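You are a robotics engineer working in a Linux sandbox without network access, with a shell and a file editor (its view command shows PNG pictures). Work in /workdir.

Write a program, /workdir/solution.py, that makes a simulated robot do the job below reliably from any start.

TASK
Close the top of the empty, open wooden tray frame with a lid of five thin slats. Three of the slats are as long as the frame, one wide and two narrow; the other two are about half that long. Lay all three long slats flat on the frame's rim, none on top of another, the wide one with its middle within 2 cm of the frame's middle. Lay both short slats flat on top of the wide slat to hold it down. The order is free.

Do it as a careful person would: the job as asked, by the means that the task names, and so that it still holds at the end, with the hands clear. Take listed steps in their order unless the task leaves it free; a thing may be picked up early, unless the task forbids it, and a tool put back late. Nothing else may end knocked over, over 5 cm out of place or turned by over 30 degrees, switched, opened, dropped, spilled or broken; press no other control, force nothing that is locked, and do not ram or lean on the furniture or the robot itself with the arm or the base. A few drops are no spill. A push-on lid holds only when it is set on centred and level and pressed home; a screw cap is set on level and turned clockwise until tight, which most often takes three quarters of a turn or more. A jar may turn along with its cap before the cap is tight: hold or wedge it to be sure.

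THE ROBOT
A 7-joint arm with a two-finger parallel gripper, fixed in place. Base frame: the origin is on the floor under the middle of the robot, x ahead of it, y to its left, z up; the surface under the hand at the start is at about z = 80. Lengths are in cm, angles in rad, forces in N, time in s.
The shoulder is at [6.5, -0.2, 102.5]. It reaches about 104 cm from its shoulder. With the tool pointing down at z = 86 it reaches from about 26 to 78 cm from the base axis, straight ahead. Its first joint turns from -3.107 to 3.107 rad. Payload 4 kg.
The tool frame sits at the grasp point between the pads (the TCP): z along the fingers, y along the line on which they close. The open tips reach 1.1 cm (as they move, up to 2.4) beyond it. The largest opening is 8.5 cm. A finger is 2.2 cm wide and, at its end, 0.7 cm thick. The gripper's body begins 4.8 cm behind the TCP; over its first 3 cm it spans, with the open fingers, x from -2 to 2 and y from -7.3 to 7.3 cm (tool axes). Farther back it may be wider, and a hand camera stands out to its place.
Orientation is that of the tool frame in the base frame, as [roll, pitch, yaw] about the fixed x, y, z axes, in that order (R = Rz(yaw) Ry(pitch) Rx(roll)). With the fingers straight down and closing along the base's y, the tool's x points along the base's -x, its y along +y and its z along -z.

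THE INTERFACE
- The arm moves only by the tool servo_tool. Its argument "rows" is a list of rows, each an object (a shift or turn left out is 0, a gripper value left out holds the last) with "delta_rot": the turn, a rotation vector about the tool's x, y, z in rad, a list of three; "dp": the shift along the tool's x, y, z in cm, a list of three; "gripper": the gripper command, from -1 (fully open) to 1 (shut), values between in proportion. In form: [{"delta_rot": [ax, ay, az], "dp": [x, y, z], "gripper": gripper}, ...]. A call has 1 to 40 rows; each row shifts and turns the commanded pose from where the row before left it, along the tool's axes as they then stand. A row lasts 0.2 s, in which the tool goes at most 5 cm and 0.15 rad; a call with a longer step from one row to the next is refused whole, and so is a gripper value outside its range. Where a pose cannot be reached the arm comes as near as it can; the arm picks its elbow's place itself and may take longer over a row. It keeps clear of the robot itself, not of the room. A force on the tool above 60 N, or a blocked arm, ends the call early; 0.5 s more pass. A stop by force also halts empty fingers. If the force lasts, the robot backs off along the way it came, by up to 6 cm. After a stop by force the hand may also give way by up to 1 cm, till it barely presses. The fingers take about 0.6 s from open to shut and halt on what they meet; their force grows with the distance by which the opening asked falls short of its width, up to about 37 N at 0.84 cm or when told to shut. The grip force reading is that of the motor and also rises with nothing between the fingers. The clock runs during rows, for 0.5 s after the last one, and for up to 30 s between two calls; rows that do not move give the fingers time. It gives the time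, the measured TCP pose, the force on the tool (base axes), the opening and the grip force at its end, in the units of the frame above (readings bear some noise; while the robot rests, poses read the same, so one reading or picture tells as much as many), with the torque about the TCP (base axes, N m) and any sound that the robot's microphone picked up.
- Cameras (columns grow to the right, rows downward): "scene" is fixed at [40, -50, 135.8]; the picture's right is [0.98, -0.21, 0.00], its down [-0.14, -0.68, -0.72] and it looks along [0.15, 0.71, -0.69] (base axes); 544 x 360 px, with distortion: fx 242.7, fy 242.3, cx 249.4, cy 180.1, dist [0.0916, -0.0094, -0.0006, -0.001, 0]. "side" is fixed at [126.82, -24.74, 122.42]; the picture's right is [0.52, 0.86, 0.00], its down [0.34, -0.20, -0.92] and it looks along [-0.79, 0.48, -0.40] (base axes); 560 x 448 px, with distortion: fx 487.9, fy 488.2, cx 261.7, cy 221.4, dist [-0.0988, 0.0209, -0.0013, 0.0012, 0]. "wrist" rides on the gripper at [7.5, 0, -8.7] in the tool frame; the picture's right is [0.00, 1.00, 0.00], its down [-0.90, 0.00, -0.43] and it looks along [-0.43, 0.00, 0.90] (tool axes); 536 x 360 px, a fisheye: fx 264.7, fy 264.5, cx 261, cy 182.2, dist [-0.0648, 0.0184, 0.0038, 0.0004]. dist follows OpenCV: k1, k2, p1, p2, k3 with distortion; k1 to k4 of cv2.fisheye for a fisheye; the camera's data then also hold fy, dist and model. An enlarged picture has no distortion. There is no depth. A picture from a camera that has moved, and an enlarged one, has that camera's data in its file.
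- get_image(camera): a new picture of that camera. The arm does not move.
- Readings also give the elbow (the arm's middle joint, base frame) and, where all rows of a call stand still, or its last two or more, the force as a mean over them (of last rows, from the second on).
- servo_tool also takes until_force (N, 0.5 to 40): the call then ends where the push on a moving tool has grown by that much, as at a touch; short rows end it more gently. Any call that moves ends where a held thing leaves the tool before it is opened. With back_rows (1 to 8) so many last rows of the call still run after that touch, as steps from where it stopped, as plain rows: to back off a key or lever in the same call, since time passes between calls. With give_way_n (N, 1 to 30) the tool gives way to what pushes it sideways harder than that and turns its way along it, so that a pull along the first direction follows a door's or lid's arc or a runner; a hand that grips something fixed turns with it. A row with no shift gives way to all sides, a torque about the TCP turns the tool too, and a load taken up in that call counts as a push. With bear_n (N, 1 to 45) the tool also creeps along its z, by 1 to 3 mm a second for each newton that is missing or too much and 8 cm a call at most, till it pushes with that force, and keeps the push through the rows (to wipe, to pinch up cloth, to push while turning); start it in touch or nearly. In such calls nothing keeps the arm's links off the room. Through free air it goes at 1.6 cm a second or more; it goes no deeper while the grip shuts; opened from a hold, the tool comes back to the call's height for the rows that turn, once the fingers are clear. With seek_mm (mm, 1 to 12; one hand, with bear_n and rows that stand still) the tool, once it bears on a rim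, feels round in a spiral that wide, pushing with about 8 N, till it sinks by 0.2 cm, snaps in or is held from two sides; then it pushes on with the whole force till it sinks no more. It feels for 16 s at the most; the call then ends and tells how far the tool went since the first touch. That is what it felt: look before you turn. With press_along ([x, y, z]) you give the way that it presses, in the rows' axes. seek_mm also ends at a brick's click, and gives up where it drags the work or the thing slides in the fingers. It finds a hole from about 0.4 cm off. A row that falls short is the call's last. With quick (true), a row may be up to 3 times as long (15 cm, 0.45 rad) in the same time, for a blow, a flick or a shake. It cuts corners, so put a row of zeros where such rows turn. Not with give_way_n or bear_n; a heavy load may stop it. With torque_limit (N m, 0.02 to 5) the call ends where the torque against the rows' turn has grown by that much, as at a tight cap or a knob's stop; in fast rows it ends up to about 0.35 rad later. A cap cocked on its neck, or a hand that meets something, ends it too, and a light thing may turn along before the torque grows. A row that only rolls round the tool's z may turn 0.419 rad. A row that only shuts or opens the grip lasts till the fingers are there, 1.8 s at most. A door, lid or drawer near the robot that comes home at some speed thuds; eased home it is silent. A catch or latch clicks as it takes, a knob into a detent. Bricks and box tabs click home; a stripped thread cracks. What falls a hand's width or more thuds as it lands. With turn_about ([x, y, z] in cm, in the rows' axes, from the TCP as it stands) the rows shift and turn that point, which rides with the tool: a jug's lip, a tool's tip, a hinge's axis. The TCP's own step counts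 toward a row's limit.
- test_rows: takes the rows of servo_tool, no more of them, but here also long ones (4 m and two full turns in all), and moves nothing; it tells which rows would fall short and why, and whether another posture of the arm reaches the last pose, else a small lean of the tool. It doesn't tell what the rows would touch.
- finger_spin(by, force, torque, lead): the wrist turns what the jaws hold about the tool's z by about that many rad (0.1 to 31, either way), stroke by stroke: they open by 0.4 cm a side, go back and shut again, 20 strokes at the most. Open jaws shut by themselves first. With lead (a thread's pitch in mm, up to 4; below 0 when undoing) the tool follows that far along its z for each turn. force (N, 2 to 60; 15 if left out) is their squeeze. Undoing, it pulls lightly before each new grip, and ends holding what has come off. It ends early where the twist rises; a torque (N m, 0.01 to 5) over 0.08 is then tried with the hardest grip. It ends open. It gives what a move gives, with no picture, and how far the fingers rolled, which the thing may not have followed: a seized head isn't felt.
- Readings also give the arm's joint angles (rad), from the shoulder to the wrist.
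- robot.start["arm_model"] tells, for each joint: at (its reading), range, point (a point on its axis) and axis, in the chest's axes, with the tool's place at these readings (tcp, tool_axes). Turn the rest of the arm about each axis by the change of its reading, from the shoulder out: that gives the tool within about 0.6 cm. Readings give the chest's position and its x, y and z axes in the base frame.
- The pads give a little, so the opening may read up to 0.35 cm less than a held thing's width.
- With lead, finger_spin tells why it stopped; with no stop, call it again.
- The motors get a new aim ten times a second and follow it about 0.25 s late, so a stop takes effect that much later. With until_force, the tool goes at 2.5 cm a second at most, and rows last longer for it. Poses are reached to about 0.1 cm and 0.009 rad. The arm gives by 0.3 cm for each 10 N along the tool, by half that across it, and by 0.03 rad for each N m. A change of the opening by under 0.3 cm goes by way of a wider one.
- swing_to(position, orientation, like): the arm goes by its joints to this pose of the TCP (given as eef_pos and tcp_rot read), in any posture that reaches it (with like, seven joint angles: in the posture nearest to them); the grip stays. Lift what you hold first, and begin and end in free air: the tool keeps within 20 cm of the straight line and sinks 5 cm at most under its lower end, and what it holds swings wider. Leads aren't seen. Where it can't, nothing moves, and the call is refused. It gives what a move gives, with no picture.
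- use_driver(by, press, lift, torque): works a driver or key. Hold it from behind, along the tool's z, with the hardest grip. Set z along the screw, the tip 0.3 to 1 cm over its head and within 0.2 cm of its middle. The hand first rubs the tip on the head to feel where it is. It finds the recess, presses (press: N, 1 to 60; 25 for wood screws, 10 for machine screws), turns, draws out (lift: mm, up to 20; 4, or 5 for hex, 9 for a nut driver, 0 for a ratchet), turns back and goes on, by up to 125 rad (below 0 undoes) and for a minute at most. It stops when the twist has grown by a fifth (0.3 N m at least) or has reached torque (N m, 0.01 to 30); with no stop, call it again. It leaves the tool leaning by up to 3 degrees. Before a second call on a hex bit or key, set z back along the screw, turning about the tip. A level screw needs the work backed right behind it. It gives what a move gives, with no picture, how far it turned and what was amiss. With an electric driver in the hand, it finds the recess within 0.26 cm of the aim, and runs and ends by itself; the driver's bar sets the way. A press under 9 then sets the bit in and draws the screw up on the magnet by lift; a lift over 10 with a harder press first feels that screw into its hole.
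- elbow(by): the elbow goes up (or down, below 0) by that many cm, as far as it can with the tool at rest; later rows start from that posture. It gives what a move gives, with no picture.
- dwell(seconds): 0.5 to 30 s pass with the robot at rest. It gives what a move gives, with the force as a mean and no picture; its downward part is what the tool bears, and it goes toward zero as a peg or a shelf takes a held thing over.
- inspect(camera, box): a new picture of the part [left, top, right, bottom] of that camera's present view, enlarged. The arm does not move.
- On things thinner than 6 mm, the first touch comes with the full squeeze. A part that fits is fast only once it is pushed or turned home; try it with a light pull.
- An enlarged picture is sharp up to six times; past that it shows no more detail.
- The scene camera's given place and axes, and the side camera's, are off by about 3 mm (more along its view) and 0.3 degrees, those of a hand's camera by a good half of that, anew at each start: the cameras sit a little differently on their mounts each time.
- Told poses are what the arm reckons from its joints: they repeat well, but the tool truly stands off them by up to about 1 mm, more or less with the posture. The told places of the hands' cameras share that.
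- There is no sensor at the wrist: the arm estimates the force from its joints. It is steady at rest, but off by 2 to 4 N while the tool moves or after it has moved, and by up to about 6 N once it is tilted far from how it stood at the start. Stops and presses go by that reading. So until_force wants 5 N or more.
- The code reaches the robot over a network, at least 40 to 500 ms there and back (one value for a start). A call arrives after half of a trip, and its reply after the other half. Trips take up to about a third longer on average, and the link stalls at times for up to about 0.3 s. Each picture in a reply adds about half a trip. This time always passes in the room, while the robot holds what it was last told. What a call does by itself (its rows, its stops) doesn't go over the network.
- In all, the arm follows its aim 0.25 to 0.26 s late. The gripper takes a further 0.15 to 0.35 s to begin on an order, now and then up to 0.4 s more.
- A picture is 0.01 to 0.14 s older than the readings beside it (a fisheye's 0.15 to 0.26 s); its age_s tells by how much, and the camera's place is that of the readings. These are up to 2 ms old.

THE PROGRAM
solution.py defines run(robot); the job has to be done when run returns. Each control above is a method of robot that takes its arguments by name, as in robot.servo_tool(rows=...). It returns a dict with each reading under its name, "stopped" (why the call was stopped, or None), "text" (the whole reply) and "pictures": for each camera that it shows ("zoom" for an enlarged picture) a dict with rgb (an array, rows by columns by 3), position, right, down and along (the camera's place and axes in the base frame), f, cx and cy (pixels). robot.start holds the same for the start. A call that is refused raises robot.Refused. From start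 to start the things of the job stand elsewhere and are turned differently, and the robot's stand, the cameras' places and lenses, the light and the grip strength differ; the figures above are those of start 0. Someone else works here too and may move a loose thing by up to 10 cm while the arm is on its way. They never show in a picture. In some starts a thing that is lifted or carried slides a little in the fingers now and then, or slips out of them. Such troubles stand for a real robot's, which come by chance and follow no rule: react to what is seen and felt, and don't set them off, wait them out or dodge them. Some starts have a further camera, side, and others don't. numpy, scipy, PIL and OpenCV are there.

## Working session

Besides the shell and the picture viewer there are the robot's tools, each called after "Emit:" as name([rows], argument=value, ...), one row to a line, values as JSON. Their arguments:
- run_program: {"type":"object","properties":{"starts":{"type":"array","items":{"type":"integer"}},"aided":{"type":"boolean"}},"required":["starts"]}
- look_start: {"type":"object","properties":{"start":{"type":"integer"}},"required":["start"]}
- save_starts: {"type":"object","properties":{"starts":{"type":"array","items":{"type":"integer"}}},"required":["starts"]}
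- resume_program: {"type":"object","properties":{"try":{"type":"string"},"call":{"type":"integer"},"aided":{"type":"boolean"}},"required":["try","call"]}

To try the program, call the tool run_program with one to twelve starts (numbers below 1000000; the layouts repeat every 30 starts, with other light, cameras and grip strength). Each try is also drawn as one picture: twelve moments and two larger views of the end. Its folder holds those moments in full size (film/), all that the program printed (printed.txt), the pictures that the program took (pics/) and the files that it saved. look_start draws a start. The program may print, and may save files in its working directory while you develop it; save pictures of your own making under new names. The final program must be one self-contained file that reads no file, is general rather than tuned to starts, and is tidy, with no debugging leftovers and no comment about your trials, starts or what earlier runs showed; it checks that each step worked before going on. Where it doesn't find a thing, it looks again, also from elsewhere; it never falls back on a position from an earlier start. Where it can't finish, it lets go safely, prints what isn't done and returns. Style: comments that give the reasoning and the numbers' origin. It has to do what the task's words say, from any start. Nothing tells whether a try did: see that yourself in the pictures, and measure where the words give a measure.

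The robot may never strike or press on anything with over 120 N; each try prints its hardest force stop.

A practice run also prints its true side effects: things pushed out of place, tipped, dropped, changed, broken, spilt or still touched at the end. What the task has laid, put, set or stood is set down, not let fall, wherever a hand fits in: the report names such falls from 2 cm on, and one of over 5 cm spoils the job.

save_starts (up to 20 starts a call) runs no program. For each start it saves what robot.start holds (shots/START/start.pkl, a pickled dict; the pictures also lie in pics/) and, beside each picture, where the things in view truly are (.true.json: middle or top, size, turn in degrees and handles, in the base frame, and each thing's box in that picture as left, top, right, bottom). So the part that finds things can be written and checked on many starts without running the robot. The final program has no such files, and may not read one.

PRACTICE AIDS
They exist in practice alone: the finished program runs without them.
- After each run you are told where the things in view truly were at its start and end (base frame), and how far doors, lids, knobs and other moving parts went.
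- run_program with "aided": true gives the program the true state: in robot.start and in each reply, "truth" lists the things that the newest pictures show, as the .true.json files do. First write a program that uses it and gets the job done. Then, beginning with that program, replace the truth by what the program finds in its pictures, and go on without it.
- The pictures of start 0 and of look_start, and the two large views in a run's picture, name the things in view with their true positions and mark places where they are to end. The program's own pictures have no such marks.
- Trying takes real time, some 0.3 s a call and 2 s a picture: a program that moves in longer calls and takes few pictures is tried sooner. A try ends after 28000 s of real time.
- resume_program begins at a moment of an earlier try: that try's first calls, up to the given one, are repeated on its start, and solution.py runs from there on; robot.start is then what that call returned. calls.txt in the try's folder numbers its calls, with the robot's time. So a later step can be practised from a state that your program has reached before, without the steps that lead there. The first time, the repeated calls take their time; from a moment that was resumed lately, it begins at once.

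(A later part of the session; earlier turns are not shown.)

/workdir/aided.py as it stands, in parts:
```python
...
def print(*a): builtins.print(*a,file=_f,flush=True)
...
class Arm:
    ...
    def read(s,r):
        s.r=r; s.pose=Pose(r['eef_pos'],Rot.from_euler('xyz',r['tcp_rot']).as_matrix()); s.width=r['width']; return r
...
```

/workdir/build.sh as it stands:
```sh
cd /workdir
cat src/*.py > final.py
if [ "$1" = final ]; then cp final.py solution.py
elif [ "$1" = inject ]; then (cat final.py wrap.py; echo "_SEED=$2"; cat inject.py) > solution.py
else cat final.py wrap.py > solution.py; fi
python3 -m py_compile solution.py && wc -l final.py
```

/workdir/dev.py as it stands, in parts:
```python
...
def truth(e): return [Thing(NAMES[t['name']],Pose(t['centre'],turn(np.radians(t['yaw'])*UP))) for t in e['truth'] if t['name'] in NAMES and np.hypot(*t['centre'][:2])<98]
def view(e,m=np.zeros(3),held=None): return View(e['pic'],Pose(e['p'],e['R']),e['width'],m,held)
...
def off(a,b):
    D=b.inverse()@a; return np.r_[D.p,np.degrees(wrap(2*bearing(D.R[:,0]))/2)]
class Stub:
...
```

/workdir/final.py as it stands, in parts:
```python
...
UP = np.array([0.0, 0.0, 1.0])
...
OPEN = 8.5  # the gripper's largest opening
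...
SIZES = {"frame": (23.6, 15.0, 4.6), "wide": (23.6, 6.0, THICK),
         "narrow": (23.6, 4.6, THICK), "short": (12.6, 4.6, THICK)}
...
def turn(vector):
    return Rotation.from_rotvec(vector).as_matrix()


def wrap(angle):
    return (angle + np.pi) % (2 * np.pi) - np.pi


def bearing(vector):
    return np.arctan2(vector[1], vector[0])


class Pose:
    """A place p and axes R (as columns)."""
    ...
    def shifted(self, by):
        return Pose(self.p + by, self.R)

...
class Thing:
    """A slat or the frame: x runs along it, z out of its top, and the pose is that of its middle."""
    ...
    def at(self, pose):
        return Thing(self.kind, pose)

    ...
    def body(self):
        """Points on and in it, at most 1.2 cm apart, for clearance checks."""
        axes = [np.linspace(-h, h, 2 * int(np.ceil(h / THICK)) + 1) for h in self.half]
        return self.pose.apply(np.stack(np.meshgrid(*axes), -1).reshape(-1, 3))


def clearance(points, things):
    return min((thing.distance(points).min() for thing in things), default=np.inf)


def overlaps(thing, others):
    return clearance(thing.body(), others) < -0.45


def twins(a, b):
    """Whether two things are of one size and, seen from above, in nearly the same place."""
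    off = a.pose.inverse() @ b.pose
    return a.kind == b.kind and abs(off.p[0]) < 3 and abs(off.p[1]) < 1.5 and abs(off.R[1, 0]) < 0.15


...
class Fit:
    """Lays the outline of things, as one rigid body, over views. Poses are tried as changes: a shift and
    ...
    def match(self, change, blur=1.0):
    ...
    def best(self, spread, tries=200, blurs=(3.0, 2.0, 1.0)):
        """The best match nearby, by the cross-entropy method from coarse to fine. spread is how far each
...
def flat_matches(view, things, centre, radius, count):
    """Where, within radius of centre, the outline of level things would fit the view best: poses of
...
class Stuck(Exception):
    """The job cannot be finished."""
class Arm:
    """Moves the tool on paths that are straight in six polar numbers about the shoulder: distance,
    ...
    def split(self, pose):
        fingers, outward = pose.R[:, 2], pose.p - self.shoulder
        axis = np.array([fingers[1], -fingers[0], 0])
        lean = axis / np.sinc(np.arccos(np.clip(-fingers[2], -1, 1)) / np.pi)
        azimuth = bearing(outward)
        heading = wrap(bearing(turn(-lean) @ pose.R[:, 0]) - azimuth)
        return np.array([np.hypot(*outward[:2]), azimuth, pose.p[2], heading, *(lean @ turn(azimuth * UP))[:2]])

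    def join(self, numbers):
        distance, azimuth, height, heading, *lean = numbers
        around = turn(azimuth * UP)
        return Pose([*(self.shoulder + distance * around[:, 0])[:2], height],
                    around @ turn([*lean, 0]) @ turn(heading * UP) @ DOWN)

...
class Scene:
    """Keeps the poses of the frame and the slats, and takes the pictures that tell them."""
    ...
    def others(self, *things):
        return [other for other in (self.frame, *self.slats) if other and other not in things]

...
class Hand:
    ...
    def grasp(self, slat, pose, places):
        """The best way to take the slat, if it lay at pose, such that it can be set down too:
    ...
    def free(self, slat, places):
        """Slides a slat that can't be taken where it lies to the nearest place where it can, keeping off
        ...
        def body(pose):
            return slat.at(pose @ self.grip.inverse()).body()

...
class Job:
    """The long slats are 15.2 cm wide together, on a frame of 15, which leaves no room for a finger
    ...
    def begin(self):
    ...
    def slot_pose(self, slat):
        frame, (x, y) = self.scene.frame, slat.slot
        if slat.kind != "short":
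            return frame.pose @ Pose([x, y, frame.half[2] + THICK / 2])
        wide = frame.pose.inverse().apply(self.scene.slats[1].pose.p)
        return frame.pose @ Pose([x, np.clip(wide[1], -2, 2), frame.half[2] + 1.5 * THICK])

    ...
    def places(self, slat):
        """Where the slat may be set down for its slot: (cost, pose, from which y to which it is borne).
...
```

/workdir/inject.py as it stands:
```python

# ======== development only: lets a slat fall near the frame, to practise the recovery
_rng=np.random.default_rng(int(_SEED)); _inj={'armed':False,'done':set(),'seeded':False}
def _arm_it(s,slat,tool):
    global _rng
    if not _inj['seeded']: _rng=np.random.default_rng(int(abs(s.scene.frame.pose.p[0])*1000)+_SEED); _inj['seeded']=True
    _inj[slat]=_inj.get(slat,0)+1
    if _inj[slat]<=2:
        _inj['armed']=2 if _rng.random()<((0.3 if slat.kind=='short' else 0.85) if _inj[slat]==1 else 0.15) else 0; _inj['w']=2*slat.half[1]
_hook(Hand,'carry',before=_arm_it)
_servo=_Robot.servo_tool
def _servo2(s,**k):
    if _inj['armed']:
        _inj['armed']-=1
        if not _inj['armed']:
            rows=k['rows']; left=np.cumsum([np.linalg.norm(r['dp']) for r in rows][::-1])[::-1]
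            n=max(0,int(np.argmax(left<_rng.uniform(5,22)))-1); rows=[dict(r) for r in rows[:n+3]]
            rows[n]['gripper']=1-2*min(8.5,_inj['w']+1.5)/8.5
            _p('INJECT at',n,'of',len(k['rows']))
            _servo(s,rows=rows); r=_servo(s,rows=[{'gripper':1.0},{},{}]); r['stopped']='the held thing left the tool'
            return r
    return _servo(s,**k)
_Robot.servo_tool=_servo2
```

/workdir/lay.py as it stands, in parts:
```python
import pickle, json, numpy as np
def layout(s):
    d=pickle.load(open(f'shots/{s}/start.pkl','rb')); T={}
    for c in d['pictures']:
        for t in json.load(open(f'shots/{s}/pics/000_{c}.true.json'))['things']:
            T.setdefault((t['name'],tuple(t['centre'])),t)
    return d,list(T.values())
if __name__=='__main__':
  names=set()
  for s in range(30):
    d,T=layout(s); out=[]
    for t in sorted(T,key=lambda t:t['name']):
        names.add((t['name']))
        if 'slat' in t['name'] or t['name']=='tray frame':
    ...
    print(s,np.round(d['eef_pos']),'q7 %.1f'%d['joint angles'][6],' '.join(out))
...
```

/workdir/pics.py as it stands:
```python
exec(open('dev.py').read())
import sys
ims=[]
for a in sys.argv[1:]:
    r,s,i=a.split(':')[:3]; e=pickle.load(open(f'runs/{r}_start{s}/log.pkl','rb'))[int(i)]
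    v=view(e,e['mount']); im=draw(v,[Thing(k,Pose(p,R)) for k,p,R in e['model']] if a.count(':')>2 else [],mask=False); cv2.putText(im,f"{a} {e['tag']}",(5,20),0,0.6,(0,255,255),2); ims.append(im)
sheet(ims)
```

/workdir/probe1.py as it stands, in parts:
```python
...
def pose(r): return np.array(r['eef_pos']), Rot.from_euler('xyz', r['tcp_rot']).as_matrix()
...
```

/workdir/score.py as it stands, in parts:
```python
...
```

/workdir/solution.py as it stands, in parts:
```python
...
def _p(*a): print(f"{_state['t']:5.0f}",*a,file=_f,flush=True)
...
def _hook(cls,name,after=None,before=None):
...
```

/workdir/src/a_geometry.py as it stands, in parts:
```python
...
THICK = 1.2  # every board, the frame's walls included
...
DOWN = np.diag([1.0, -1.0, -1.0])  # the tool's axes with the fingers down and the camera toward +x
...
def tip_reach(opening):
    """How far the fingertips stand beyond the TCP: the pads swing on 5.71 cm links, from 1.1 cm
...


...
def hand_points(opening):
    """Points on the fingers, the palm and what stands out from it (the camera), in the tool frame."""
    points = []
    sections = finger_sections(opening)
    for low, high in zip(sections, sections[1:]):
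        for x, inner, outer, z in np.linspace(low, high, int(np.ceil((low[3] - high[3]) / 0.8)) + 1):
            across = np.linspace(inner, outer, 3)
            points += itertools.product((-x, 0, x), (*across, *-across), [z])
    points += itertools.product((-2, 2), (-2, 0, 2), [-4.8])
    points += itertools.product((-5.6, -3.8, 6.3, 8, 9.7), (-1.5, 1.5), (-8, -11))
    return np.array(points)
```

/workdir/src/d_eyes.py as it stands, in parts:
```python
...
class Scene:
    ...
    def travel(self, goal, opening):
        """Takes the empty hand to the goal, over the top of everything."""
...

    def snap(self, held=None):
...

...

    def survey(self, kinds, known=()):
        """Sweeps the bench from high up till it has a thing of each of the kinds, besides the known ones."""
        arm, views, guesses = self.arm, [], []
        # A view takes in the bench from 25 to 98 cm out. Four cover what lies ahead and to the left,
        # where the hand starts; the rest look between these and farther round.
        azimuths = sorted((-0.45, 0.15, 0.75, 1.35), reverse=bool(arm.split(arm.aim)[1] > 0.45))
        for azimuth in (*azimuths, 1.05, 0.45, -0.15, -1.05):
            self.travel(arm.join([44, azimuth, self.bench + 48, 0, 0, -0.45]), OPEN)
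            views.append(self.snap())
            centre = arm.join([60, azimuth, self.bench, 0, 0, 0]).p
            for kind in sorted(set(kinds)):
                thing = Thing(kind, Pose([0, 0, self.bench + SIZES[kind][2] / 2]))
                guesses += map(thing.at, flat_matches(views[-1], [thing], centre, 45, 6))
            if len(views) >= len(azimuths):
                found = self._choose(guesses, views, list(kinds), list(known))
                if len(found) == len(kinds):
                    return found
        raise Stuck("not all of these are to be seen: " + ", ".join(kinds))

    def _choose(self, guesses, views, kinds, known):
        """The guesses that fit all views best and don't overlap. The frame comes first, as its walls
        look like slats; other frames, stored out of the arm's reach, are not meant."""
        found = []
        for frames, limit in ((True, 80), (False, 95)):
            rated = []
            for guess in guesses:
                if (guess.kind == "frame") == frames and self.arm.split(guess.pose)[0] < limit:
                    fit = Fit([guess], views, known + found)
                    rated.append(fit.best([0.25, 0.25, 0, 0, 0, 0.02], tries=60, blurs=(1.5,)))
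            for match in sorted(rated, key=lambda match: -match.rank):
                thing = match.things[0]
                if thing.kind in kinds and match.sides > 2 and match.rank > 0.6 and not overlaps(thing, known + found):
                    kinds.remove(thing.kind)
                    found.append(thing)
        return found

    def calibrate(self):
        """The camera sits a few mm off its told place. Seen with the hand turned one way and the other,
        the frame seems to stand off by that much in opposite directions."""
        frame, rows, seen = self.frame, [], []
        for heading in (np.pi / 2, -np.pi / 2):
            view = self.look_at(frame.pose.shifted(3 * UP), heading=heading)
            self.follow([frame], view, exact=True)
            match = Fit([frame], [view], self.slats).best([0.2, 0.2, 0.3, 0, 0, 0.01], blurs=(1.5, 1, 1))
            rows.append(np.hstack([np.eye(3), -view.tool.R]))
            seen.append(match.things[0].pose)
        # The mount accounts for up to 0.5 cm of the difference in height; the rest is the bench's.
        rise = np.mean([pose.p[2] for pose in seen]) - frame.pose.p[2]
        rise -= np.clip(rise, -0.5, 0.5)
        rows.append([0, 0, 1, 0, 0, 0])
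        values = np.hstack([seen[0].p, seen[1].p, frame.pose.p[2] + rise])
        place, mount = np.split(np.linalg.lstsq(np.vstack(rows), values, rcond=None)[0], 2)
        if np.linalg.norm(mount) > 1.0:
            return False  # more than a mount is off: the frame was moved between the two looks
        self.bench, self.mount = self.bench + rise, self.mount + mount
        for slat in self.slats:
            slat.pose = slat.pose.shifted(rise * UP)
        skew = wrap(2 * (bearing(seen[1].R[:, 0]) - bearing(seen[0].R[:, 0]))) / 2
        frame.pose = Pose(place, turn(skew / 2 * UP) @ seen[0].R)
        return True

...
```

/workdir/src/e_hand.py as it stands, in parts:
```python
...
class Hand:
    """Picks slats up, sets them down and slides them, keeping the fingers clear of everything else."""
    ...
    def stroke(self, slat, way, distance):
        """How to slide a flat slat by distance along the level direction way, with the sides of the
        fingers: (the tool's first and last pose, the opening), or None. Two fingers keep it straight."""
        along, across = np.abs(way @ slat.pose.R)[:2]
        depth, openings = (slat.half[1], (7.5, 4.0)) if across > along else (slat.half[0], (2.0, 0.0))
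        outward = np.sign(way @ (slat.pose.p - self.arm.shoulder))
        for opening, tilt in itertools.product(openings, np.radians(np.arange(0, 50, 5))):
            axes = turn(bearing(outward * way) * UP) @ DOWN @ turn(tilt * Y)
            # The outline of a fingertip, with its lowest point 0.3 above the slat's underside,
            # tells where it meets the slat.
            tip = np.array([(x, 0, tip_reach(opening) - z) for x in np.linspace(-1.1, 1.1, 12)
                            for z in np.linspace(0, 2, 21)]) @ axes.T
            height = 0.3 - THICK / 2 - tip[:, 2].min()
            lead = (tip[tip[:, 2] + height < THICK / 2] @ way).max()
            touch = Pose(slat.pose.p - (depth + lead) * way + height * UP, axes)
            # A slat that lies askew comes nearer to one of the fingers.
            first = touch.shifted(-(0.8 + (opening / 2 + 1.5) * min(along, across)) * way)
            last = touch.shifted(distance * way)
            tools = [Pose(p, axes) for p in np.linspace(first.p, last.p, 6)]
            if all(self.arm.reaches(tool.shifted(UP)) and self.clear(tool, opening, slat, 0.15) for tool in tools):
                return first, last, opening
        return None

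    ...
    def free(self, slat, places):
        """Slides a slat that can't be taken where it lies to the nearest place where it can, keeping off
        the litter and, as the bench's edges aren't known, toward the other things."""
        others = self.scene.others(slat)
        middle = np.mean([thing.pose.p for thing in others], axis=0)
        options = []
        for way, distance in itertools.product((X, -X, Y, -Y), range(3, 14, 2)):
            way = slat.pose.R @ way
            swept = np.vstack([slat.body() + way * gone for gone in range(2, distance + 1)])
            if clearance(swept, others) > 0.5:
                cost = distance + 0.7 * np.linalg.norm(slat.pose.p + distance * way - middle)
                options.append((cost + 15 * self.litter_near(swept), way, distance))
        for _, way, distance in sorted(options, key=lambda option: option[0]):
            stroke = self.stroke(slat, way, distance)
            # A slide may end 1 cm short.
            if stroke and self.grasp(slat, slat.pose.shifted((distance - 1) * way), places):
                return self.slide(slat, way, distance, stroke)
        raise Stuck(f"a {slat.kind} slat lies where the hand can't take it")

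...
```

```bash
cd /workdir && python3 score.py 015; for d in runs/015_* runs/011_*; do python3 - $d <<'E'
import sys,re
L=open(sys.argv[1]+'/trace.txt').read().split('\n'); out=[]
for i,l in enumerate(L):
    if 'RECOVER' in l:
        loc=[x for x in L[i:] if 'LOCATE' in x and 'True' in x][:1]
        if loc:
            m=re.search(r'LOCATE (\w+) True \[(.*?)\].*tilt (\d+)/(\d+)',loc[0])
            z=float(m.group(2).split()[2])
            if z>80.7 or 'BAD' in loc[0]: out.append(f"{m.group(1)} z{z:.1f} {m.group(3)}/{m.group(4)}"+(' BAD' if 'BAD' in loc[0] else ''))
print(sys.argv[1][5:],out)
E
done; grep -h BAD runs/015_*/trace.txt | cut -c1-140
```

```text
015_start30 lay 13 slide 2 rec 11 BAD 1 confF 2 locF 0 follow 0 surveys 4 minq loc (0.63, -0.08) conf (0.41, -0.27) foll (0.64, 0.57) surv (0.77, 0.42)
015_start31 lay 9 slide 2 rec 4 BAD 2 confF 1 locF 1 follow 0 surveys 4 minq loc (0.81, 0.63) conf (0.23, -0.02) foll (0.59, 0.49) surv (0.74, 0.57)
015_start32 lay 11 slide 2 rec 6 BAD 0 confF 2 locF 0 follow 0 surveys 4 minq loc (0.74, 0.62) conf (0.72, 0.43) foll (0.72, 0.58) surv (0.84, 0.53)
015_start33 lay 10 slide 2 rec 5 BAD 2 confF 3 locF 1 follow 0 surveys 4 minq loc (0.76, 0.11) conf (0.21, 0.01) foll (0.7, 0.61) surv (0.83, 0.42)
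015_start34 lay 10 slide 2 rec 5 BAD 0 confF 0 locF 0 follow 0 surveys 4 minq loc (0.76, 0.46) conf (0.85, 0.59) foll (0.65, 0.57) surv (0.83, 0.63)
015_start35 lay 9 slide 2 rec 4 BAD 1 confF 0 locF 1 follow 0 surveys 4 minq loc (0.72, 0.55) conf (0.69, 0.54) foll (0.66, 0.3) surv (0.85, 0.65)
015_start36 lay 8 slide 2 rec 3 BAD 1 confF 0 locF 0 follow 0 surveys 4 minq loc (0.83, 0.53) conf (0.82, 0.69) foll (0.71, 0.63) surv (0.8, 0.49)
015_start37 lay 9 slide 2 rec 4 BAD 0 confF 0 locF 0 follow 0 surveys 4 minq loc (0.76, 0.36) conf (0.74, 0.56) foll (0.63, 0.48) surv (0.75, 0.44)
015_start38 lay 9 slide 3 rec 4 BAD 0 confF 0 locF 0 follow 0 surveys 4 minq loc (0.82, 0.67) conf (0.83, 0.75) foll (0.71, 0.42) surv (0.83, 0.47)
015_start39 lay 8 slide 2 rec 3 BAD 1 confF 1 locF 0 follow 0 surveys 4 minq loc (0.85, 0.79) conf (0.58, 0.02) foll (0.75, 0.55) surv (0.86, 0.6)
015_start30 ['narrow z84.3 18/18', 'narrow z84.1 18/18', 'short z84.0 31/32']
015_start31 ['narrow z83.5 15/15', 'wide z86.0 7/7', 'narrow z84.6 20/20']
015_start32 ['narrow z83.1 16/16', 'wide z81.3 3/177', 'wide z81.2 4/4', 'narrow z86.4 0/0', 'narrow z86.4 0/0', 'short z86.4 0/0']
015_start33 ['narrow z84.5 18/19', 'narrow z83.5 15/15', 'wide z85.0 21/22', 'wide z83.3 13/13', 'narrow z86.4 0/0']
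015_start34 ['narrow z83.1 13/168']
015_start35 ['narrow z84.3 18/18', 'wide z84.9 21/21', 'wide z84.6 19/20']
015_start36 ['narrow z85.2 0/0', 'wide z81.3 3/3', 'narrow z84.8 20/21']
015_start37 ['narrow z84.4 19/19', 'wide z85.8 9/9', 'narrow z85.2 0/0']
015_start38 ['narrow z84.3 19/19', 'wide z84.6 23/22', 'wide z84.5 18/18', 'narrow z85.9 15/15']
015_start39 []
011_start18 ['narrow z85.2 0/0']
011_start19 ['narrow z83.1 13/12', 'wide z85.6 4/5', 'short z86.4 0/0']
011_start20 []
011_start22 ['narrow z83.7 16/16', 'narrow z86.3 15/15']
011_start23 ['narrow z80.6 0/16 BAD', 'narrow z81.8 0/0 BAD', 'narrow z81.8 0/0 BAD', 'narrow z81.8 0/0 BAD', 'narrow z81.8 0/0 BAD', 'narrow z81.8 0/0 BAD', 'narrow z81.8 0/0 BAD']
011_start26 ['narrow z84.2 18/18', 'wide z85.8 8/8']
011_start28 ['narrow z84.5 20/19 BAD', 'narrow z85.2 0/0']
011_start29 []
  377   UNMOVED short True q 0.80/0.65 n1 err [-0.56  0.06 -0.02] -0.4 tilt 31/32 BAD
   45   CONFIRM False (best 0.23/-0.02) n1 err [-2.79  7.96  0.  ] 8.1 tilt 0/0 BAD
  186   LOCATE narrow False [46.17 31.34 86.4 ] (best 0.89/0.89) n31 err [-7.46 -2.51  1.7 ] -1.2 tilt 0/20 BAD
   71   CONFIRM False (best 0.21/0.01) n1 err [-4.58  5.38  2.04] -6.6 tilt 18/0 BAD
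  172   LOCATE wide False [48.49 32.31 85.2 ] (best 0.76/0.12) n25 err [ 2.54 -0.17  1.9 ] 1.2 tilt 0/13 BAD
   69   LOCATE narrow False [63.58 12.42 84.28] (best 0.72/0.55) n40 err [ 7.37 -1.85  2.46] 16.8 tilt 18/18 BAD
  197   CONFIRM True q 0.84/0.77 n1 err [ 0.52 -0.13 -0.04] 0.3 tilt 20/21 BAD
   50   CONFIRM False (best 0.58/0.02) n1 err [-7.42 -0.86  0.  ] 0.0 tilt 0/0 BAD
```

```bash
cd /workdir && cat t7.py; grep -h SURVEY runs/010_start25/trace.txt; ls shots | tr '\n' ' '
```

```text
exec(open('dev.py').read())
import sys
from lay import layout
for s in map(int,sys.argv[1:]) if sys.argv[1:] else range(30):
    d,T=layout(s); Stub.start=d; J=Job(Stub); S=J.scene; H=J.hand; A=J.arm
    th=truth({'truth':T}); th.sort(key=lambda t:t.kind!='frame')
    S.survey=lambda k:th; S.calibrate=lambda:True; J.begin(); t0=time.time(); out=[]
    lit=[]
    for t in T:
        if t['name'] in('dry leaf','pencil'):
            a,b=t['size'][:2]; g=np.array([(x,y,0) for x in np.arange(-a/2,a/2,.25) for y in np.arange(-b/2,b/2,.25)])
            lit.append(g@turn(np.radians(t['yaw'])*UP).T+t['centre'])
    allit=np.vstack(lit) if lit else np.zeros((0,3))
    def slide(slat,way,distance,stroke):
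        out.append(f"[SLIDE {distance} {(way@slat.pose.R).round().astype(int)[:2]} op{stroke[2]} t{np.degrees(stroke[0].slope):.0f} lit{H.litter_near(np.vstack([slat.body()+way*g for g in range(distance+1)])):.1f}]"); slat.pose=slat.pose.shifted(way*distance)
    H.slide=slide
    for sl in S.slats:
        H.litter=allit[np.linalg.norm(allit-sl.pose.p,axis=1)<22]
        g=H.grasp(sl,sl.pose,J.places(sl))
        if not g:
            try: H.free(sl,J.places(sl))
            except Stuck: out.append('STUCK'); break
            g=H.grasp(sl,sl.pose,J.places(sl))
        tool,grip,op=g; lt,pl=H.landing(sl,grip,J.places(sl))
        roll=np.degrees((tool@grip.inverse()).slope); 
        txt=f"{sl.kind[:2]} t{np.degrees(grip.slope):.0f} x{grip.apply([0,0,tip_reach(2*sl.half[1])])[0]:.0f}"+(f" r{roll:.0f}" if roll>1 else '')+(' tight' if op-2*sl.half[1]<1.5 else '')+(' LIT' if H.litter_near(tool.apply(hand_points(op))) else '')
        sl.pose=pl; e=J.error(sl); txt+=f" >g{abs(e[1]):.1f} r{np.degrees((lt@grip.inverse()).slope):.0f}"
        if abs(e[1])>.3:
            st=H.stroke(sl,-np.sign(e[1])*S.frame.pose.R[:,1],abs(e[1])); txt+=' NOSTROKE' if not st else f' s{np.degrees(st[0].slope):.0f}'
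            sl.pose=J.slot_pose(sl)
        out.append(txt)
    print(s,'%.0fs'%(time.time()-t0),' | '.join(out),flush=True)
   25 SURVEY frame [63.6  30.09 82.3 ] q 0.64/0.11 n89
   25 SURVEY narrow [64.9  -7.17 80.6 ] q 0.91/0.76 n89
   25 SURVEY wide [25.23 72.15 80.6 ] q 0.88/0.79 n89
   25 SURVEY short [51.25 41.79 80.6 ] q 0.87/0.80 n89
   25 SURVEY short [43.67 11.99 80.6 ] q 0.87/0.74 n89
   25 SURVEY narrow [86.7  16.17 80.6 ] q 0.82/0.53 n89
0 1 10 11 12 13 14 15 16 17 18 19 2 20 21 22 23 24 25 26 27 28 29 3 4 5 6 7 8 9 
```

```bash
cd /workdir && cat > t10.py <<'E'
# replay of the survey: ranks of true and of the best false matches
exec(open('dev.py').read())
import sys
for d in sorted(sum([glob.glob(f'runs/{a}*/log.pkl') for a in sys.argv[1:]],[])):
    L=pickle.load(open(d,'rb'))[:4]; S=Scene(Stub,Arm(Stub)); arm=S.arm
    T=[]
    for e in L:
        for t in truth(e):
            if not any(np.linalg.norm(t.pose.p-o.pose.p)<1 for o in T): T.append(t)
    views=[view(e) for e in L]; guesses=[]
    for v in views:
        centre=arm.join([60,arm.split(v.tool)[1],80,0,0,0]).p
        for kind in SIZES:
            thing=Thing(kind,Pose([0,0,80+SIZES[kind][2]/2])); guesses+=map(thing.at,flat_matches(v,[thing],centre,45,6))
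    fr=[t for t in T if t.kind=='frame'][:1]; res={}
    for g in guesses:
        if arm.split(g.pose)[0]>(80 if g.kind=='frame' else 95): continue
        m=Fit([g],views,[] if g.kind=='frame' else fr).best([0.25,0.25,0,0,0,0.02],tries=60,blurs=(1.5,))
        if m.sides<=2: continue
        t=m.things[0]; hit=[i for i,o in enumerate(T) if o.kind==t.kind and np.linalg.norm(o.pose.p-t.pose.p)<1.5 and abs(off(t.pose,o.pose)[3])<5]
        key=('T',t.kind,hit[0]) if hit else ('F',t.kind) if (t.kind=='frame' and not overlaps(t,fr)) or (t.kind!='frame' and not overlaps(t,T)) else ('O',t.kind)
        if m.rank>res.get(key,(-9,))[0]: res[key]=(m.rank,m.mean)
    f=lambda sel,fn:'%.2f(%.2f)'%fn([v for k,v in res.items() if sel(k)] or [(0,0)])
    print(d[5:-8],'frame T',f(lambda k:k[:2]==('T','frame'),min),'F',f(lambda k:k==('F','frame'),max),'O',f(lambda k:k==('O','frame'),max),' slats n',sum(k[0]=='T' and k[1]!='frame' for k in res),'T',f(lambda k:k[0]=='T' and k[1]!='frame',min),'F',f(lambda k:k[0]=='F' and k[1]!='frame',max),'O',f(lambda k:k[0]=='O' and k[1]!='frame',max),flush=True)
E
(python3 t10.py 010 011 > v/a.txt &  python3 t10.py 015 009_start2 > v/b.txt; wait); cat v/a.txt v/b.txt
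```

```text
010_start10 frame T 1.03(0.87) F 0.37(0.43) O 0.43(0.43)  slats n 5 T 1.02(0.85) F 0.59(0.55) O 0.87(0.71)
010_start11 frame T 0.83(0.77) F 0.39(0.41) O 0.39(0.46)  slats n 5 T 0.97(0.79) F 0.51(0.49) O 0.86(0.70)
010_start14 frame T 0.98(0.82) F 0.37(0.43) O 0.41(0.38)  slats n 5 T 1.01(0.80) F 0.57(0.55) O 0.76(0.75)
010_start15 frame T 1.09(0.89) F 0.46(0.47) O 0.40(0.44)  slats n 5 T 1.10(0.89) F 0.67(0.64) O 0.94(0.76)
010_start17 frame T 0.94(0.83) F 0.32(0.44) O 0.42(0.41)  slats n 5 T 1.11(0.89) F 0.59(0.57) O 0.85(0.68)
010_start25 frame T 0.67(0.64) F 0.21(0.23) O 0.29(0.35)  slats n 5 T 0.98(0.82) F 0.56(0.53) O 0.90(0.76)
010_start3 frame T 1.02(0.85) F 0.38(0.46) O 0.45(0.47)  slats n 5 T 0.93(0.80) F 0.55(0.53) O 0.82(0.71)
010_start6 frame T 1.14(0.90) F -0.00(0.08) O 0.43(0.51)  slats n 5 T 1.08(0.85) F 0.64(0.62) O 0.80(0.79)
010_start8 frame T 1.05(0.86) F 0.38(0.44) O 0.40(0.44)  slats n 5 T 1.00(0.85) F 0.58(0.50) O 0.77(0.76)
010_start9 frame T 1.15(0.91) F 0.43(0.49) O 0.41(0.40)  slats n 5 T 1.09(0.86) F 0.58(0.56) O 0.79(0.79)
011_start18 frame T 1.10(0.88) F 0.42(0.43) O 0.42(0.43)  slats n 5 T 1.05(0.82) F 0.59(0.58) O 0.76(0.74)
011_start19 frame T 0.96(0.80) F 0.20(0.23) O 0.36(0.36)  slats n 5 T 1.07(0.86) F 0.67(0.60) O 0.78(0.77)
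011_start20 frame T 1.02(0.84) F 0.43(0.43) O 0.42(0.42)  slats n 5 T 1.04(0.83) F 0.64(0.55) O 0.74(0.72)
011_start22 frame T 1.07(0.87) F 0.39(0.43) O 0.38(0.45)  slats n 5 T 1.01(0.84) F 0.57(0.54) O 0.77(0.75)
011_start23 frame T 0.91(0.80) F 0.44(0.44) O 0.38(0.38)  slats n 5 T 0.96(0.78) F 0.81(0.63) O 0.91(0.74)
011_start26 frame T 0.94(0.80) F 0.37(0.39) O 0.37(0.41)  slats n 5 T 1.02(0.82) F 0.50(0.49) O 0.74(0.73)
011_start28 frame T 0.97(0.83) F 0.39(0.42) O 0.34(0.44)  slats n 5 T 0.90(0.80) F 0.64(0.58) O 0.76(0.73)
011_start29 frame T 0.98(0.82) F 0.00(0.00) O 0.44(0.44)  slats n 5 T 1.02(0.81) F 0.72(0.59) O 0.76(0.64)
009_start21 frame T 1.12(0.90) F 0.41(0.50) O 0.41(0.43)  slats n 5 T 0.97(0.82) F 0.59(0.55) O 0.77(0.74)
009_start24 frame T 0.90(0.83) F 0.26(0.28) O 0.50(0.52)  slats n 5 T 1.03(0.83) F 0.55(0.49) O 0.76(0.73)
009_start25 frame T 0.68(0.64) F 0.21(0.24) O 0.28(0.35)  slats n 5 T 0.97(0.81) F 0.55(0.53) O 0.90(0.77)
009_start27 frame T 0.69(0.71) F 0.42(0.48) O 0.42(0.49)  slats n 5 T 0.98(0.78) F 0.47(0.42) O 0.98(0.79)
015_start30 frame T 1.06(0.86) F 0.42(0.42) O 0.35(0.37)  slats n 5 T 0.89(0.77) F 0.59(0.58) O 0.75(0.75)
015_start31 frame T 1.01(0.84) F 0.32(0.35) O 0.45(0.44)  slats n 5 T 0.91(0.74) F 0.59(0.47) O 0.80(0.66)
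015_start32 frame T 1.22(0.94) F 0.50(0.53) O 0.41(0.37)  slats n 5 T 1.00(0.84) F 0.58(0.53) O 0.74(0.72)
015_start33 frame T 1.10(0.89) F 0.43(0.47) O 0.41(0.44)  slats n 5 T 0.96(0.83) F 0.60(0.57) O 0.84(0.74)
015_start34 frame T 1.03(0.86) F 0.41(0.45) O 0.39(0.42)  slats n 5 T 1.02(0.83) F 0.57(0.51) O 0.77(0.74)
015_start35 frame T 1.06(0.88) F 0.44(0.44) O 0.42(0.50)  slats n 5 T 1.04(0.85) F 0.75(0.69) O 0.84(0.68)
015_start36 frame T 0.95(0.80) F 0.34(0.40) O 0.39(0.39)  slats n 5 T 1.08(0.85) F 0.57(0.51) O 0.81(0.78)
015_start37 frame T 0.98(0.81) F 0.38(0.42) O 0.38(0.38)  slats n 5 T 0.89(0.75) F 0.53(0.52) O 0.73(0.72)
015_start38 frame T 1.00(0.84) F 0.39(0.43) O 0.39(0.43)  slats n 5 T 0.97(0.83) F 0.51(0.47) O 0.79(0.65)
015_start39 frame T 1.04(0.86) F 0.46(0.49) O 0.42(0.40)  slats n 5 T 1.12(0.88) F 0.56(0.50) O 0.80(0.79)
```

```bash
cd /workdir && python3 - <<'E'
s=open('t10.py').read()
s=s.replace("        if m.rank>res.get(key,(-9,))[0]","        if key[0]=='O' and t.kind!='frame' and not overlaps(t,fr): OO.append((m,[i for i,o in enumerate(T) if overlaps(t,[o])]))\n        if m.rank>res.get(key,(-9,))[0]").replace("res={}","res={}; OO=[]")
s=s[:s.index("    f=lambda")]+'''    TR={k[2]:v[0] for k,v in res.items() if k[0]=='T'}
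    mg=sorted([(round(max(TR.get(i,0) for i in ii)-m.rank,2),m.things[0].kind,T[ii[0]].kind,int(m.sides),round(m.mean,2),round(m.weakest,2)) for m,ii in OO])
    print(d[5:-8],[tuple(map(str,x)) for x in mg[:1]],flush=True)
'''
open('t11.py','w').write(s)
E
(python3 t11.py 010 011 > v/a.txt &  python3 t11.py 015 009_start2 > v/b.txt; wait); cat v/a.txt v/b.txt | sort -k2 | head -12; python3 pics.py 010:25:1 010:25:2 009:27:2
```

```text
009_start27 [('-0.0', 'wide', 'narrow', '4', '0.79', '0.66')]
011_start23 [('0.04', 'narrow', 'narrow', '4', '0.74', '0.58')]
010_start25 [('0.08', 'wide', 'narrow', '4', '0.76', '0.43')]
009_start25 [('0.08', 'wide', 'narrow', '4', '0.77', '0.43')]
010_start11 [('0.11', 'wide', 'narrow', '4', '0.7', '0.53')]
010_start3 [('0.11', 'wide', 'narrow', '4', '0.71', '0.34')]
015_start33 [('0.12', 'wide', 'narrow', '4', '0.74', '0.34')]
010_start10 [('0.15', 'wide', 'narrow', '4', '0.71', '0.51')]
010_start15 [('0.16', 'wide', 'narrow', '4', '0.76', '0.6')]
015_start37 [('0.18', 'narrow', 'narrow', '4', '0.62', '0.28')]
011_start28 [('0.19', 'short', 'narrow', '4', '0.71', '-0.0')]
009_start21 [('0.2', 'short', 'narrow', '4', '0.74', '0.09')]
```

View /workdir/v/sheet.png

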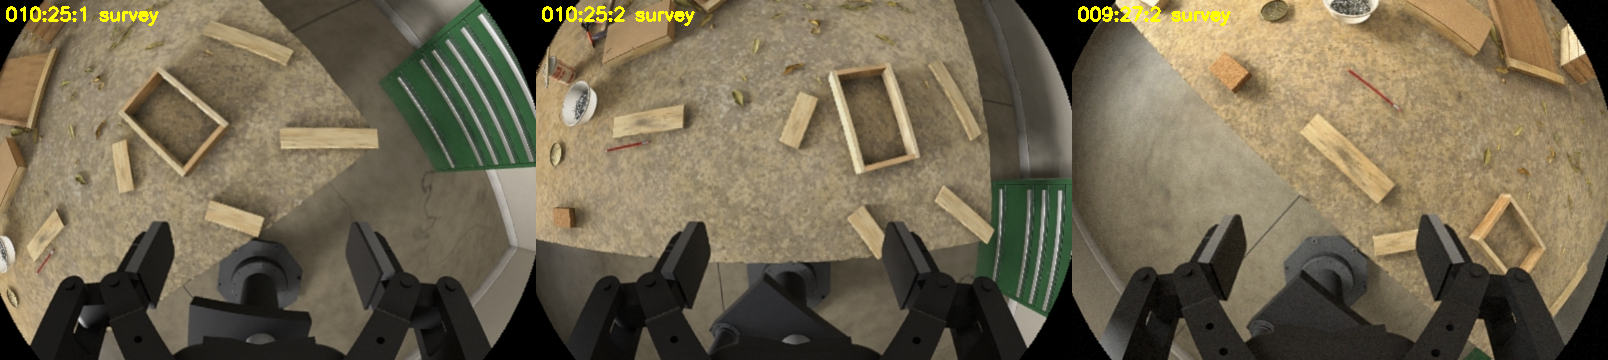

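```bash
cd /workdir && python3 - <<'E'
def sub(f,a,b):
    s=open(f).read(); assert s.count(a)==1,(f,a,s.count(a)); open(f,'w').write(s.replace(a,b))
s=open('src/d_eyes.py').read()
a=s.index('    def survey(self'); b=s.index('    def calibrate(self')
s=s[:a]+'''    def survey(self, kinds, known=()):
        """Sweeps the bench from high up till it has a thing of each of the kinds, besides the known ones."""
        arm, views, guesses = self.arm, [], []
        # A view takes in the bench from 25 to 98 cm out. Four cover what lies ahead and to the left,
        # where the hand starts; the rest look between these and farther round.
        azimuths = sorted((-0.45, 0.15, 0.75, 1.35), reverse=bool(arm.split(arm.aim)[1] > 0.45))
        for azimuth in (*azimuths, 1.05, 0.45, -0.15, -1.05):
            self.travel(arm.join([44, azimuth, self.bench + 48, 0, 0, -0.45]), OPEN)
            views.append(self.snap())
            centre = arm.join([60, azimuth, self.bench, 0, 0, 0]).p
            for kind in sorted(set(kinds)):
                thing = Thing(kind, Pose([0, 0, self.bench + SIZES[kind][2] / 2]))
                # Trays and boards that are stored beyond the arm's reach are not meant.
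                guesses += [thing.at(pose) for pose in flat_matches(views[-1], [thing], centre, 45, 6)
                            if arm.split(pose)[0] < (80 if kind == "frame" else 98)]
            if len(views) >= len(azimuths):
                # The frame comes first, as its walls look like slats. Less is asked of its rim, which
                # may be no brighter than a lit wall, and less of everything with each further view.
                ease = 1 - 0.07 * (len(views) - len(azimuths))
                found = self._choose([k for k in kinds if k == "frame"], guesses, views, known, 0.6 * ease)
                found += self._choose([k for k in kinds if k != "frame"], guesses, views, [*known, *found], 0.85 * ease)
                if len(found) == len(kinds):
                    return found
        raise Stuck("not all of these are to be seen: " + ", ".join(kinds))

    @staticmethod
    def _choose(kinds, guesses, views, known, bar):
        """One guess of each kind, such that none overlap and together they fit all views best; none if
        there is no such set. Taken singly, a narrow slat with a lit side could pass for the wide one."""
        matches = [Fit([guess], views, known).best([0.25, 0.25, 0, 0, 0, 0.02], tries=60, blurs=(1.5,))
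                   for guess in guesses if guess.kind in kinds]
        ranks = {}
        for (thing,), sides, _, _, rank in sorted(matches, key=lambda match: -match.rank):
            if sides > 2 and rank > bar and not overlaps(thing, known) and not any(twins(thing, t) for t in ranks):
                ranks[thing] = rank
        clash = functools.lru_cache(None)(lambda a, b: overlaps(a, [b]))
        sets = itertools.product(*([thing for thing in ranks if thing.kind == kind][:6] for kind in kinds))
        sets = (things for things in sets if not any(clash(*pair) for pair in itertools.combinations(things, 2)))
        return list(max(sets, key=lambda things: sum(map(ranks.get, things)), default=()))

'''+s[b:]
open('src/d_eyes.py','w').write(s)
sub('src/d_eyes.py','''blurs=(1.5, 1, 1))
''','''blurs=(1.5, 1, 1))
            if match.mean < 0.55:
                return False
''')
E
cat > t12.py <<'E'
# replay of the whole survey on logged views
exec(open('dev.py').read())
import sys
for d in sorted(sum([glob.glob(f'runs/{a}*/log.pkl') for a in sys.argv[1:]],[])):
    L=pickle.load(open(d,'rb'))[:4]; S=Scene(Stub,Arm(Stub)); T=[t for e in L for t in truth(e)]
    it=iter(L); S.travel=lambda *a:None; S.snap=lambda:view(next(it)); S.arm.aim=Pose(L[0]['p'],L[0]['R']); t0=time.time()
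    try: F=S.survey(["frame", "wide", "narrow", "narrow", "short", "short"])
    except StopIteration: print(d,'MORE VIEWS'); continue
    print(d[5:-8],'%.1f'%max(min(np.linalg.norm(t.pose.p-f.pose.p) for t in T if t.kind==f.kind) for f in F),'%.0fs'%(time.time()-t0),end='; ',flush=True)
E
(python3 t12.py 010 011 > v/a.txt &  python3 t12.py 015 009_start2 > v/b.txt; wait); cat v/a.txt v/b.txt
```

```text
010_start10 0.6 10s; 010_start11 0.3 10s; 010_start14 0.4 12s; 010_start15 0.8 12s; 010_start17 0.4 12s; 010_start25 0.6 11s; 010_start3 0.7 12s; 010_start6 0.5 12s; 010_start8 0.3 12s; 010_start9 0.5 12s; 011_start18 0.5 12s; 011_start19 0.5 12s; 011_start20 0.6 12s; 011_start22 0.5 12s; 011_start23 0.5 12s; 011_start26 0.5 11s; 011_start28 0.4 11s; 011_start29 0.8 11s; 009_start21 0.3 10s; 009_start24 0.5 10s; 009_start25 0.6 12s; 009_start27 1.1 12s; 015_start30 0.3 12s; 015_start31 0.6 12s; 015_start32 0.2 12s; 015_start33 0.2 12s; 015_start34 0.2 13s; 015_start35 0.4 13s; 015_start36 0.6 13s; 015_start37 0.5 12s; 015_start38 0.4 12s; 015_start39 0.4 12s; 
```

```bash
cd /workdir && cat > t13.py <<'E'
# Monte Carlo: can a slat that was moved by up to 10 cm still be taken?
exec(open('dev.py').read())
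import sys
from lay import layout
rng=np.random.default_rng(int(sys.argv[1])); n=bad=sl_=0
for s in range(int(sys.argv[1])%2,30,2):
    d,T=layout(s); Stub.start=d; J=Job(Stub); S=J.scene; H=J.hand; A=J.arm
    th=truth({'truth':T}); th.sort(key=lambda t:t.kind!='frame')
    S.survey=lambda k:th; S.calibrate=lambda:True; J.begin()
    def slide(slat,way,distance,stroke): slat.pose=slat.pose.shifted(way*distance)
    H.slide=slide
    for sl in S.slats:
        p0=sl.pose
        for k in range(6):
            a=rng.uniform(0,6.28); sl.pose=Pose(p0.p+rng.uniform(5,10)*np.array([np.cos(a),np.sin(a),0]),turn(UP*rng.uniform(-.2,.2))@p0.R)
            if clearance(sl.body(),S.others(sl))<0.3: continue
            n+=1
            if not H.grasp(sl,sl.pose,J.places(sl)):
                sl_+=1
                try: H.free(sl,J.places(sl))
                except Stuck:
                    bad+=1; r=A.split(sl.pose); print(s,sl.kind,sl.slot,'dist %.0f'%r[0],'angle to radial %.0f'%np.degrees(wrap(2*(bearing(sl.pose.R[:,0])-r[1]))/2),'gap %.1f'%clearance(sl.body(),S.others(sl)),flush=True)
        sl.pose=J.slot_pose(sl)
print(n,'slides',sl_,'stuck',bad)
E
(timeout 560 python3 t13.py 0 > v/a.txt & timeout 560 python3 t13.py 1 > v/b.txt; wait); cat v/a.txt v/b.txt
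```

```text
0 narrow (0, -5.2) dist 91 angle to radial 61 gap 28.5
8 narrow (0, -5.2) dist 87 angle to radial 85 gap 9.8
24 narrow (0, -5.2) dist 89 angle to radial -59 gap 9.0
24 narrow (0, -5.2) dist 91 angle to radial -58 gap 11.5
366 slides 15 stuck 4
11 narrow (0, -5.2) dist 95 angle to radial 41 gap 35.8
11 narrow (0, -5.2) dist 93 angle to radial 51 gap 31.7
13 narrow (0, -5.2) dist 93 angle to radial -50 gap 20.3
21 narrow (0, -5.2) dist 89 angle to radial 68 gap 26.9
23 short (6.7, 0) dist 42 angle to radial -71 gap 0.7
25 narrow (0, -5.2) dist 89 angle to radial 58 gap 21.1
25 narrow (0, -5.2) dist 88 angle to radial 57 gap 15.8
400 slides 12 stuck 7
```

```bash
cd /workdir && python3 - <<'E'
def sub(f,a,b):
    s=open(f).read(); assert s.count(a)==1,(f,a,s.count(a)); open(f,'w').write(s.replace(a,b))
s=open('src/e_hand.py').read()
a=s.index('        outward = np.sign(way @'); b=s.index('            # A slat that lies askew')
s=s[:a]+'''        outward = slat.pose.p - self.arm.shoulder
        hands = [(opening, np.sign(way @ outward) * way) for opening in openings]
        # Far out, only a shut hand that leans straight away from the robot gets behind the slat.
        for (opening, lean), tilt in itertools.product([*hands, (0.0, outward)], np.radians(np.arange(0, 61, 5))):
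            axes = turn(bearing(lean) * UP) @ DOWN @ turn(tilt * Y)
            # The outline of a fingertip, with its lowest point 0.3 above the slat's underside,
            # tells where it meets the slat.
            tip = np.array(list(itertools.product(np.linspace(-1.1, 1.1, 12), (-0.7, 0.7),
                                                  tip_reach(opening) - np.linspace(0, 2, 21)))) @ axes.T
            tip[:, 2] += (height := 0.3 - THICK / 2 - tip[:, 2].min())
            tip = tip[tip[:, 2] < THICK / 2] * [1, 1, 0]
            lead = tip[tip @ way > (tip @ way).max() - 0.01].mean(0)
            touch = Pose(slat.pose.p - depth * way - lead + height * UP, axes)
'''+s[b:]
s=s.replace('''            tip[:, 2] += (height := 0.3 - THICK / 2 - tip[:, 2].min())
            tip = tip[tip[:, 2] < THICK / 2] * [1, 1, 0]
''','''            height = 0.3 - THICK / 2 - tip[:, 2].min()
            tip = tip[tip[:, 2] + height < THICK / 2] * [1, 1, 0]
''')
open('src/e_hand.py','w').write(s)
sub('src/a_geometry.py','''    points += itertools.product((-5.6, -3.8, 6.3, 8, 9.7), (-1.5, 1.5), (-8, -11))
''','''    points += itertools.product((-5.6, -3.8, 6.3, 8, 9.7), (-1.5, 1.5), (-8, -11))
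    points += itertools.product((-4.7, 4.7), (-2.5, 2.5), (-14, -17, -20))
''')
sub('src/a_geometry.py','the fingers, the palm and what stands out from it (the camera), in','the fingers, the palm, what stands out from it (the camera) and the wrist, in')
E
(timeout 560 python3 t13.py 0 > v/a.txt & timeout 560 python3 t13.py 1 > v/b.txt; wait); cat v/a.txt v/b.txt; python3 -c "
import pickle;d=pickle.load(open('shots/0/start.pkl','rb'));print(d['arm_model']['range'])"
```

```text
8 narrow (0, -5.2) dist 87 angle to radial 85 gap 9.8
366 slides 15 stuck 1
400 slides 12 stuck 0
[[-3.05433, 3.05433], [-2.19911, 2.19911], [-3.05433, 3.05433], [0.03491, 2.53073], [-3.05433, 3.05433], [-2.04204, 2.04204], [-3.05433, 3.05433]]
```

```bash
cd /workdir && sed -i 's/range(3, 14, 2))/range(3, 20, 2))/' src/e_hand.py && sh build.sh && cat >> solution.py <<'E'

# ======== development only: forces a far slide
_g=Hand.grasp; _st=Hand.stroke; _once=[]
def _g2(s,slat,pose,places):
    if slat.slot[1]<-1 and not _once and np.linalg.norm(pose.p[:2]-s.arm.shoulder[:2])>np.linalg.norm(slat.pose.p[:2]-s.arm.shoulder[:2])-2.5: return None
    return _g(s,slat,pose,places)
def _st2(s,slat,way,d):
    if slat.pose.p[2]>82: return _st(s,slat,way,d)
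    for R in np.arange(55,72.1,0.5):
        Arm.REACH=R; r=_st(s,slat,way,d)
        if r: break
    Arm.REACH=72.0
    if r: _p('STROKE',R,np.degrees(r[0].slope),r[2])
    return r
Hand.grasp=_g2; Hand.stroke=_st2
_hook(Hand,'free',lambda *a:_once.append(1))
E
```

```text
1109 final.py
```

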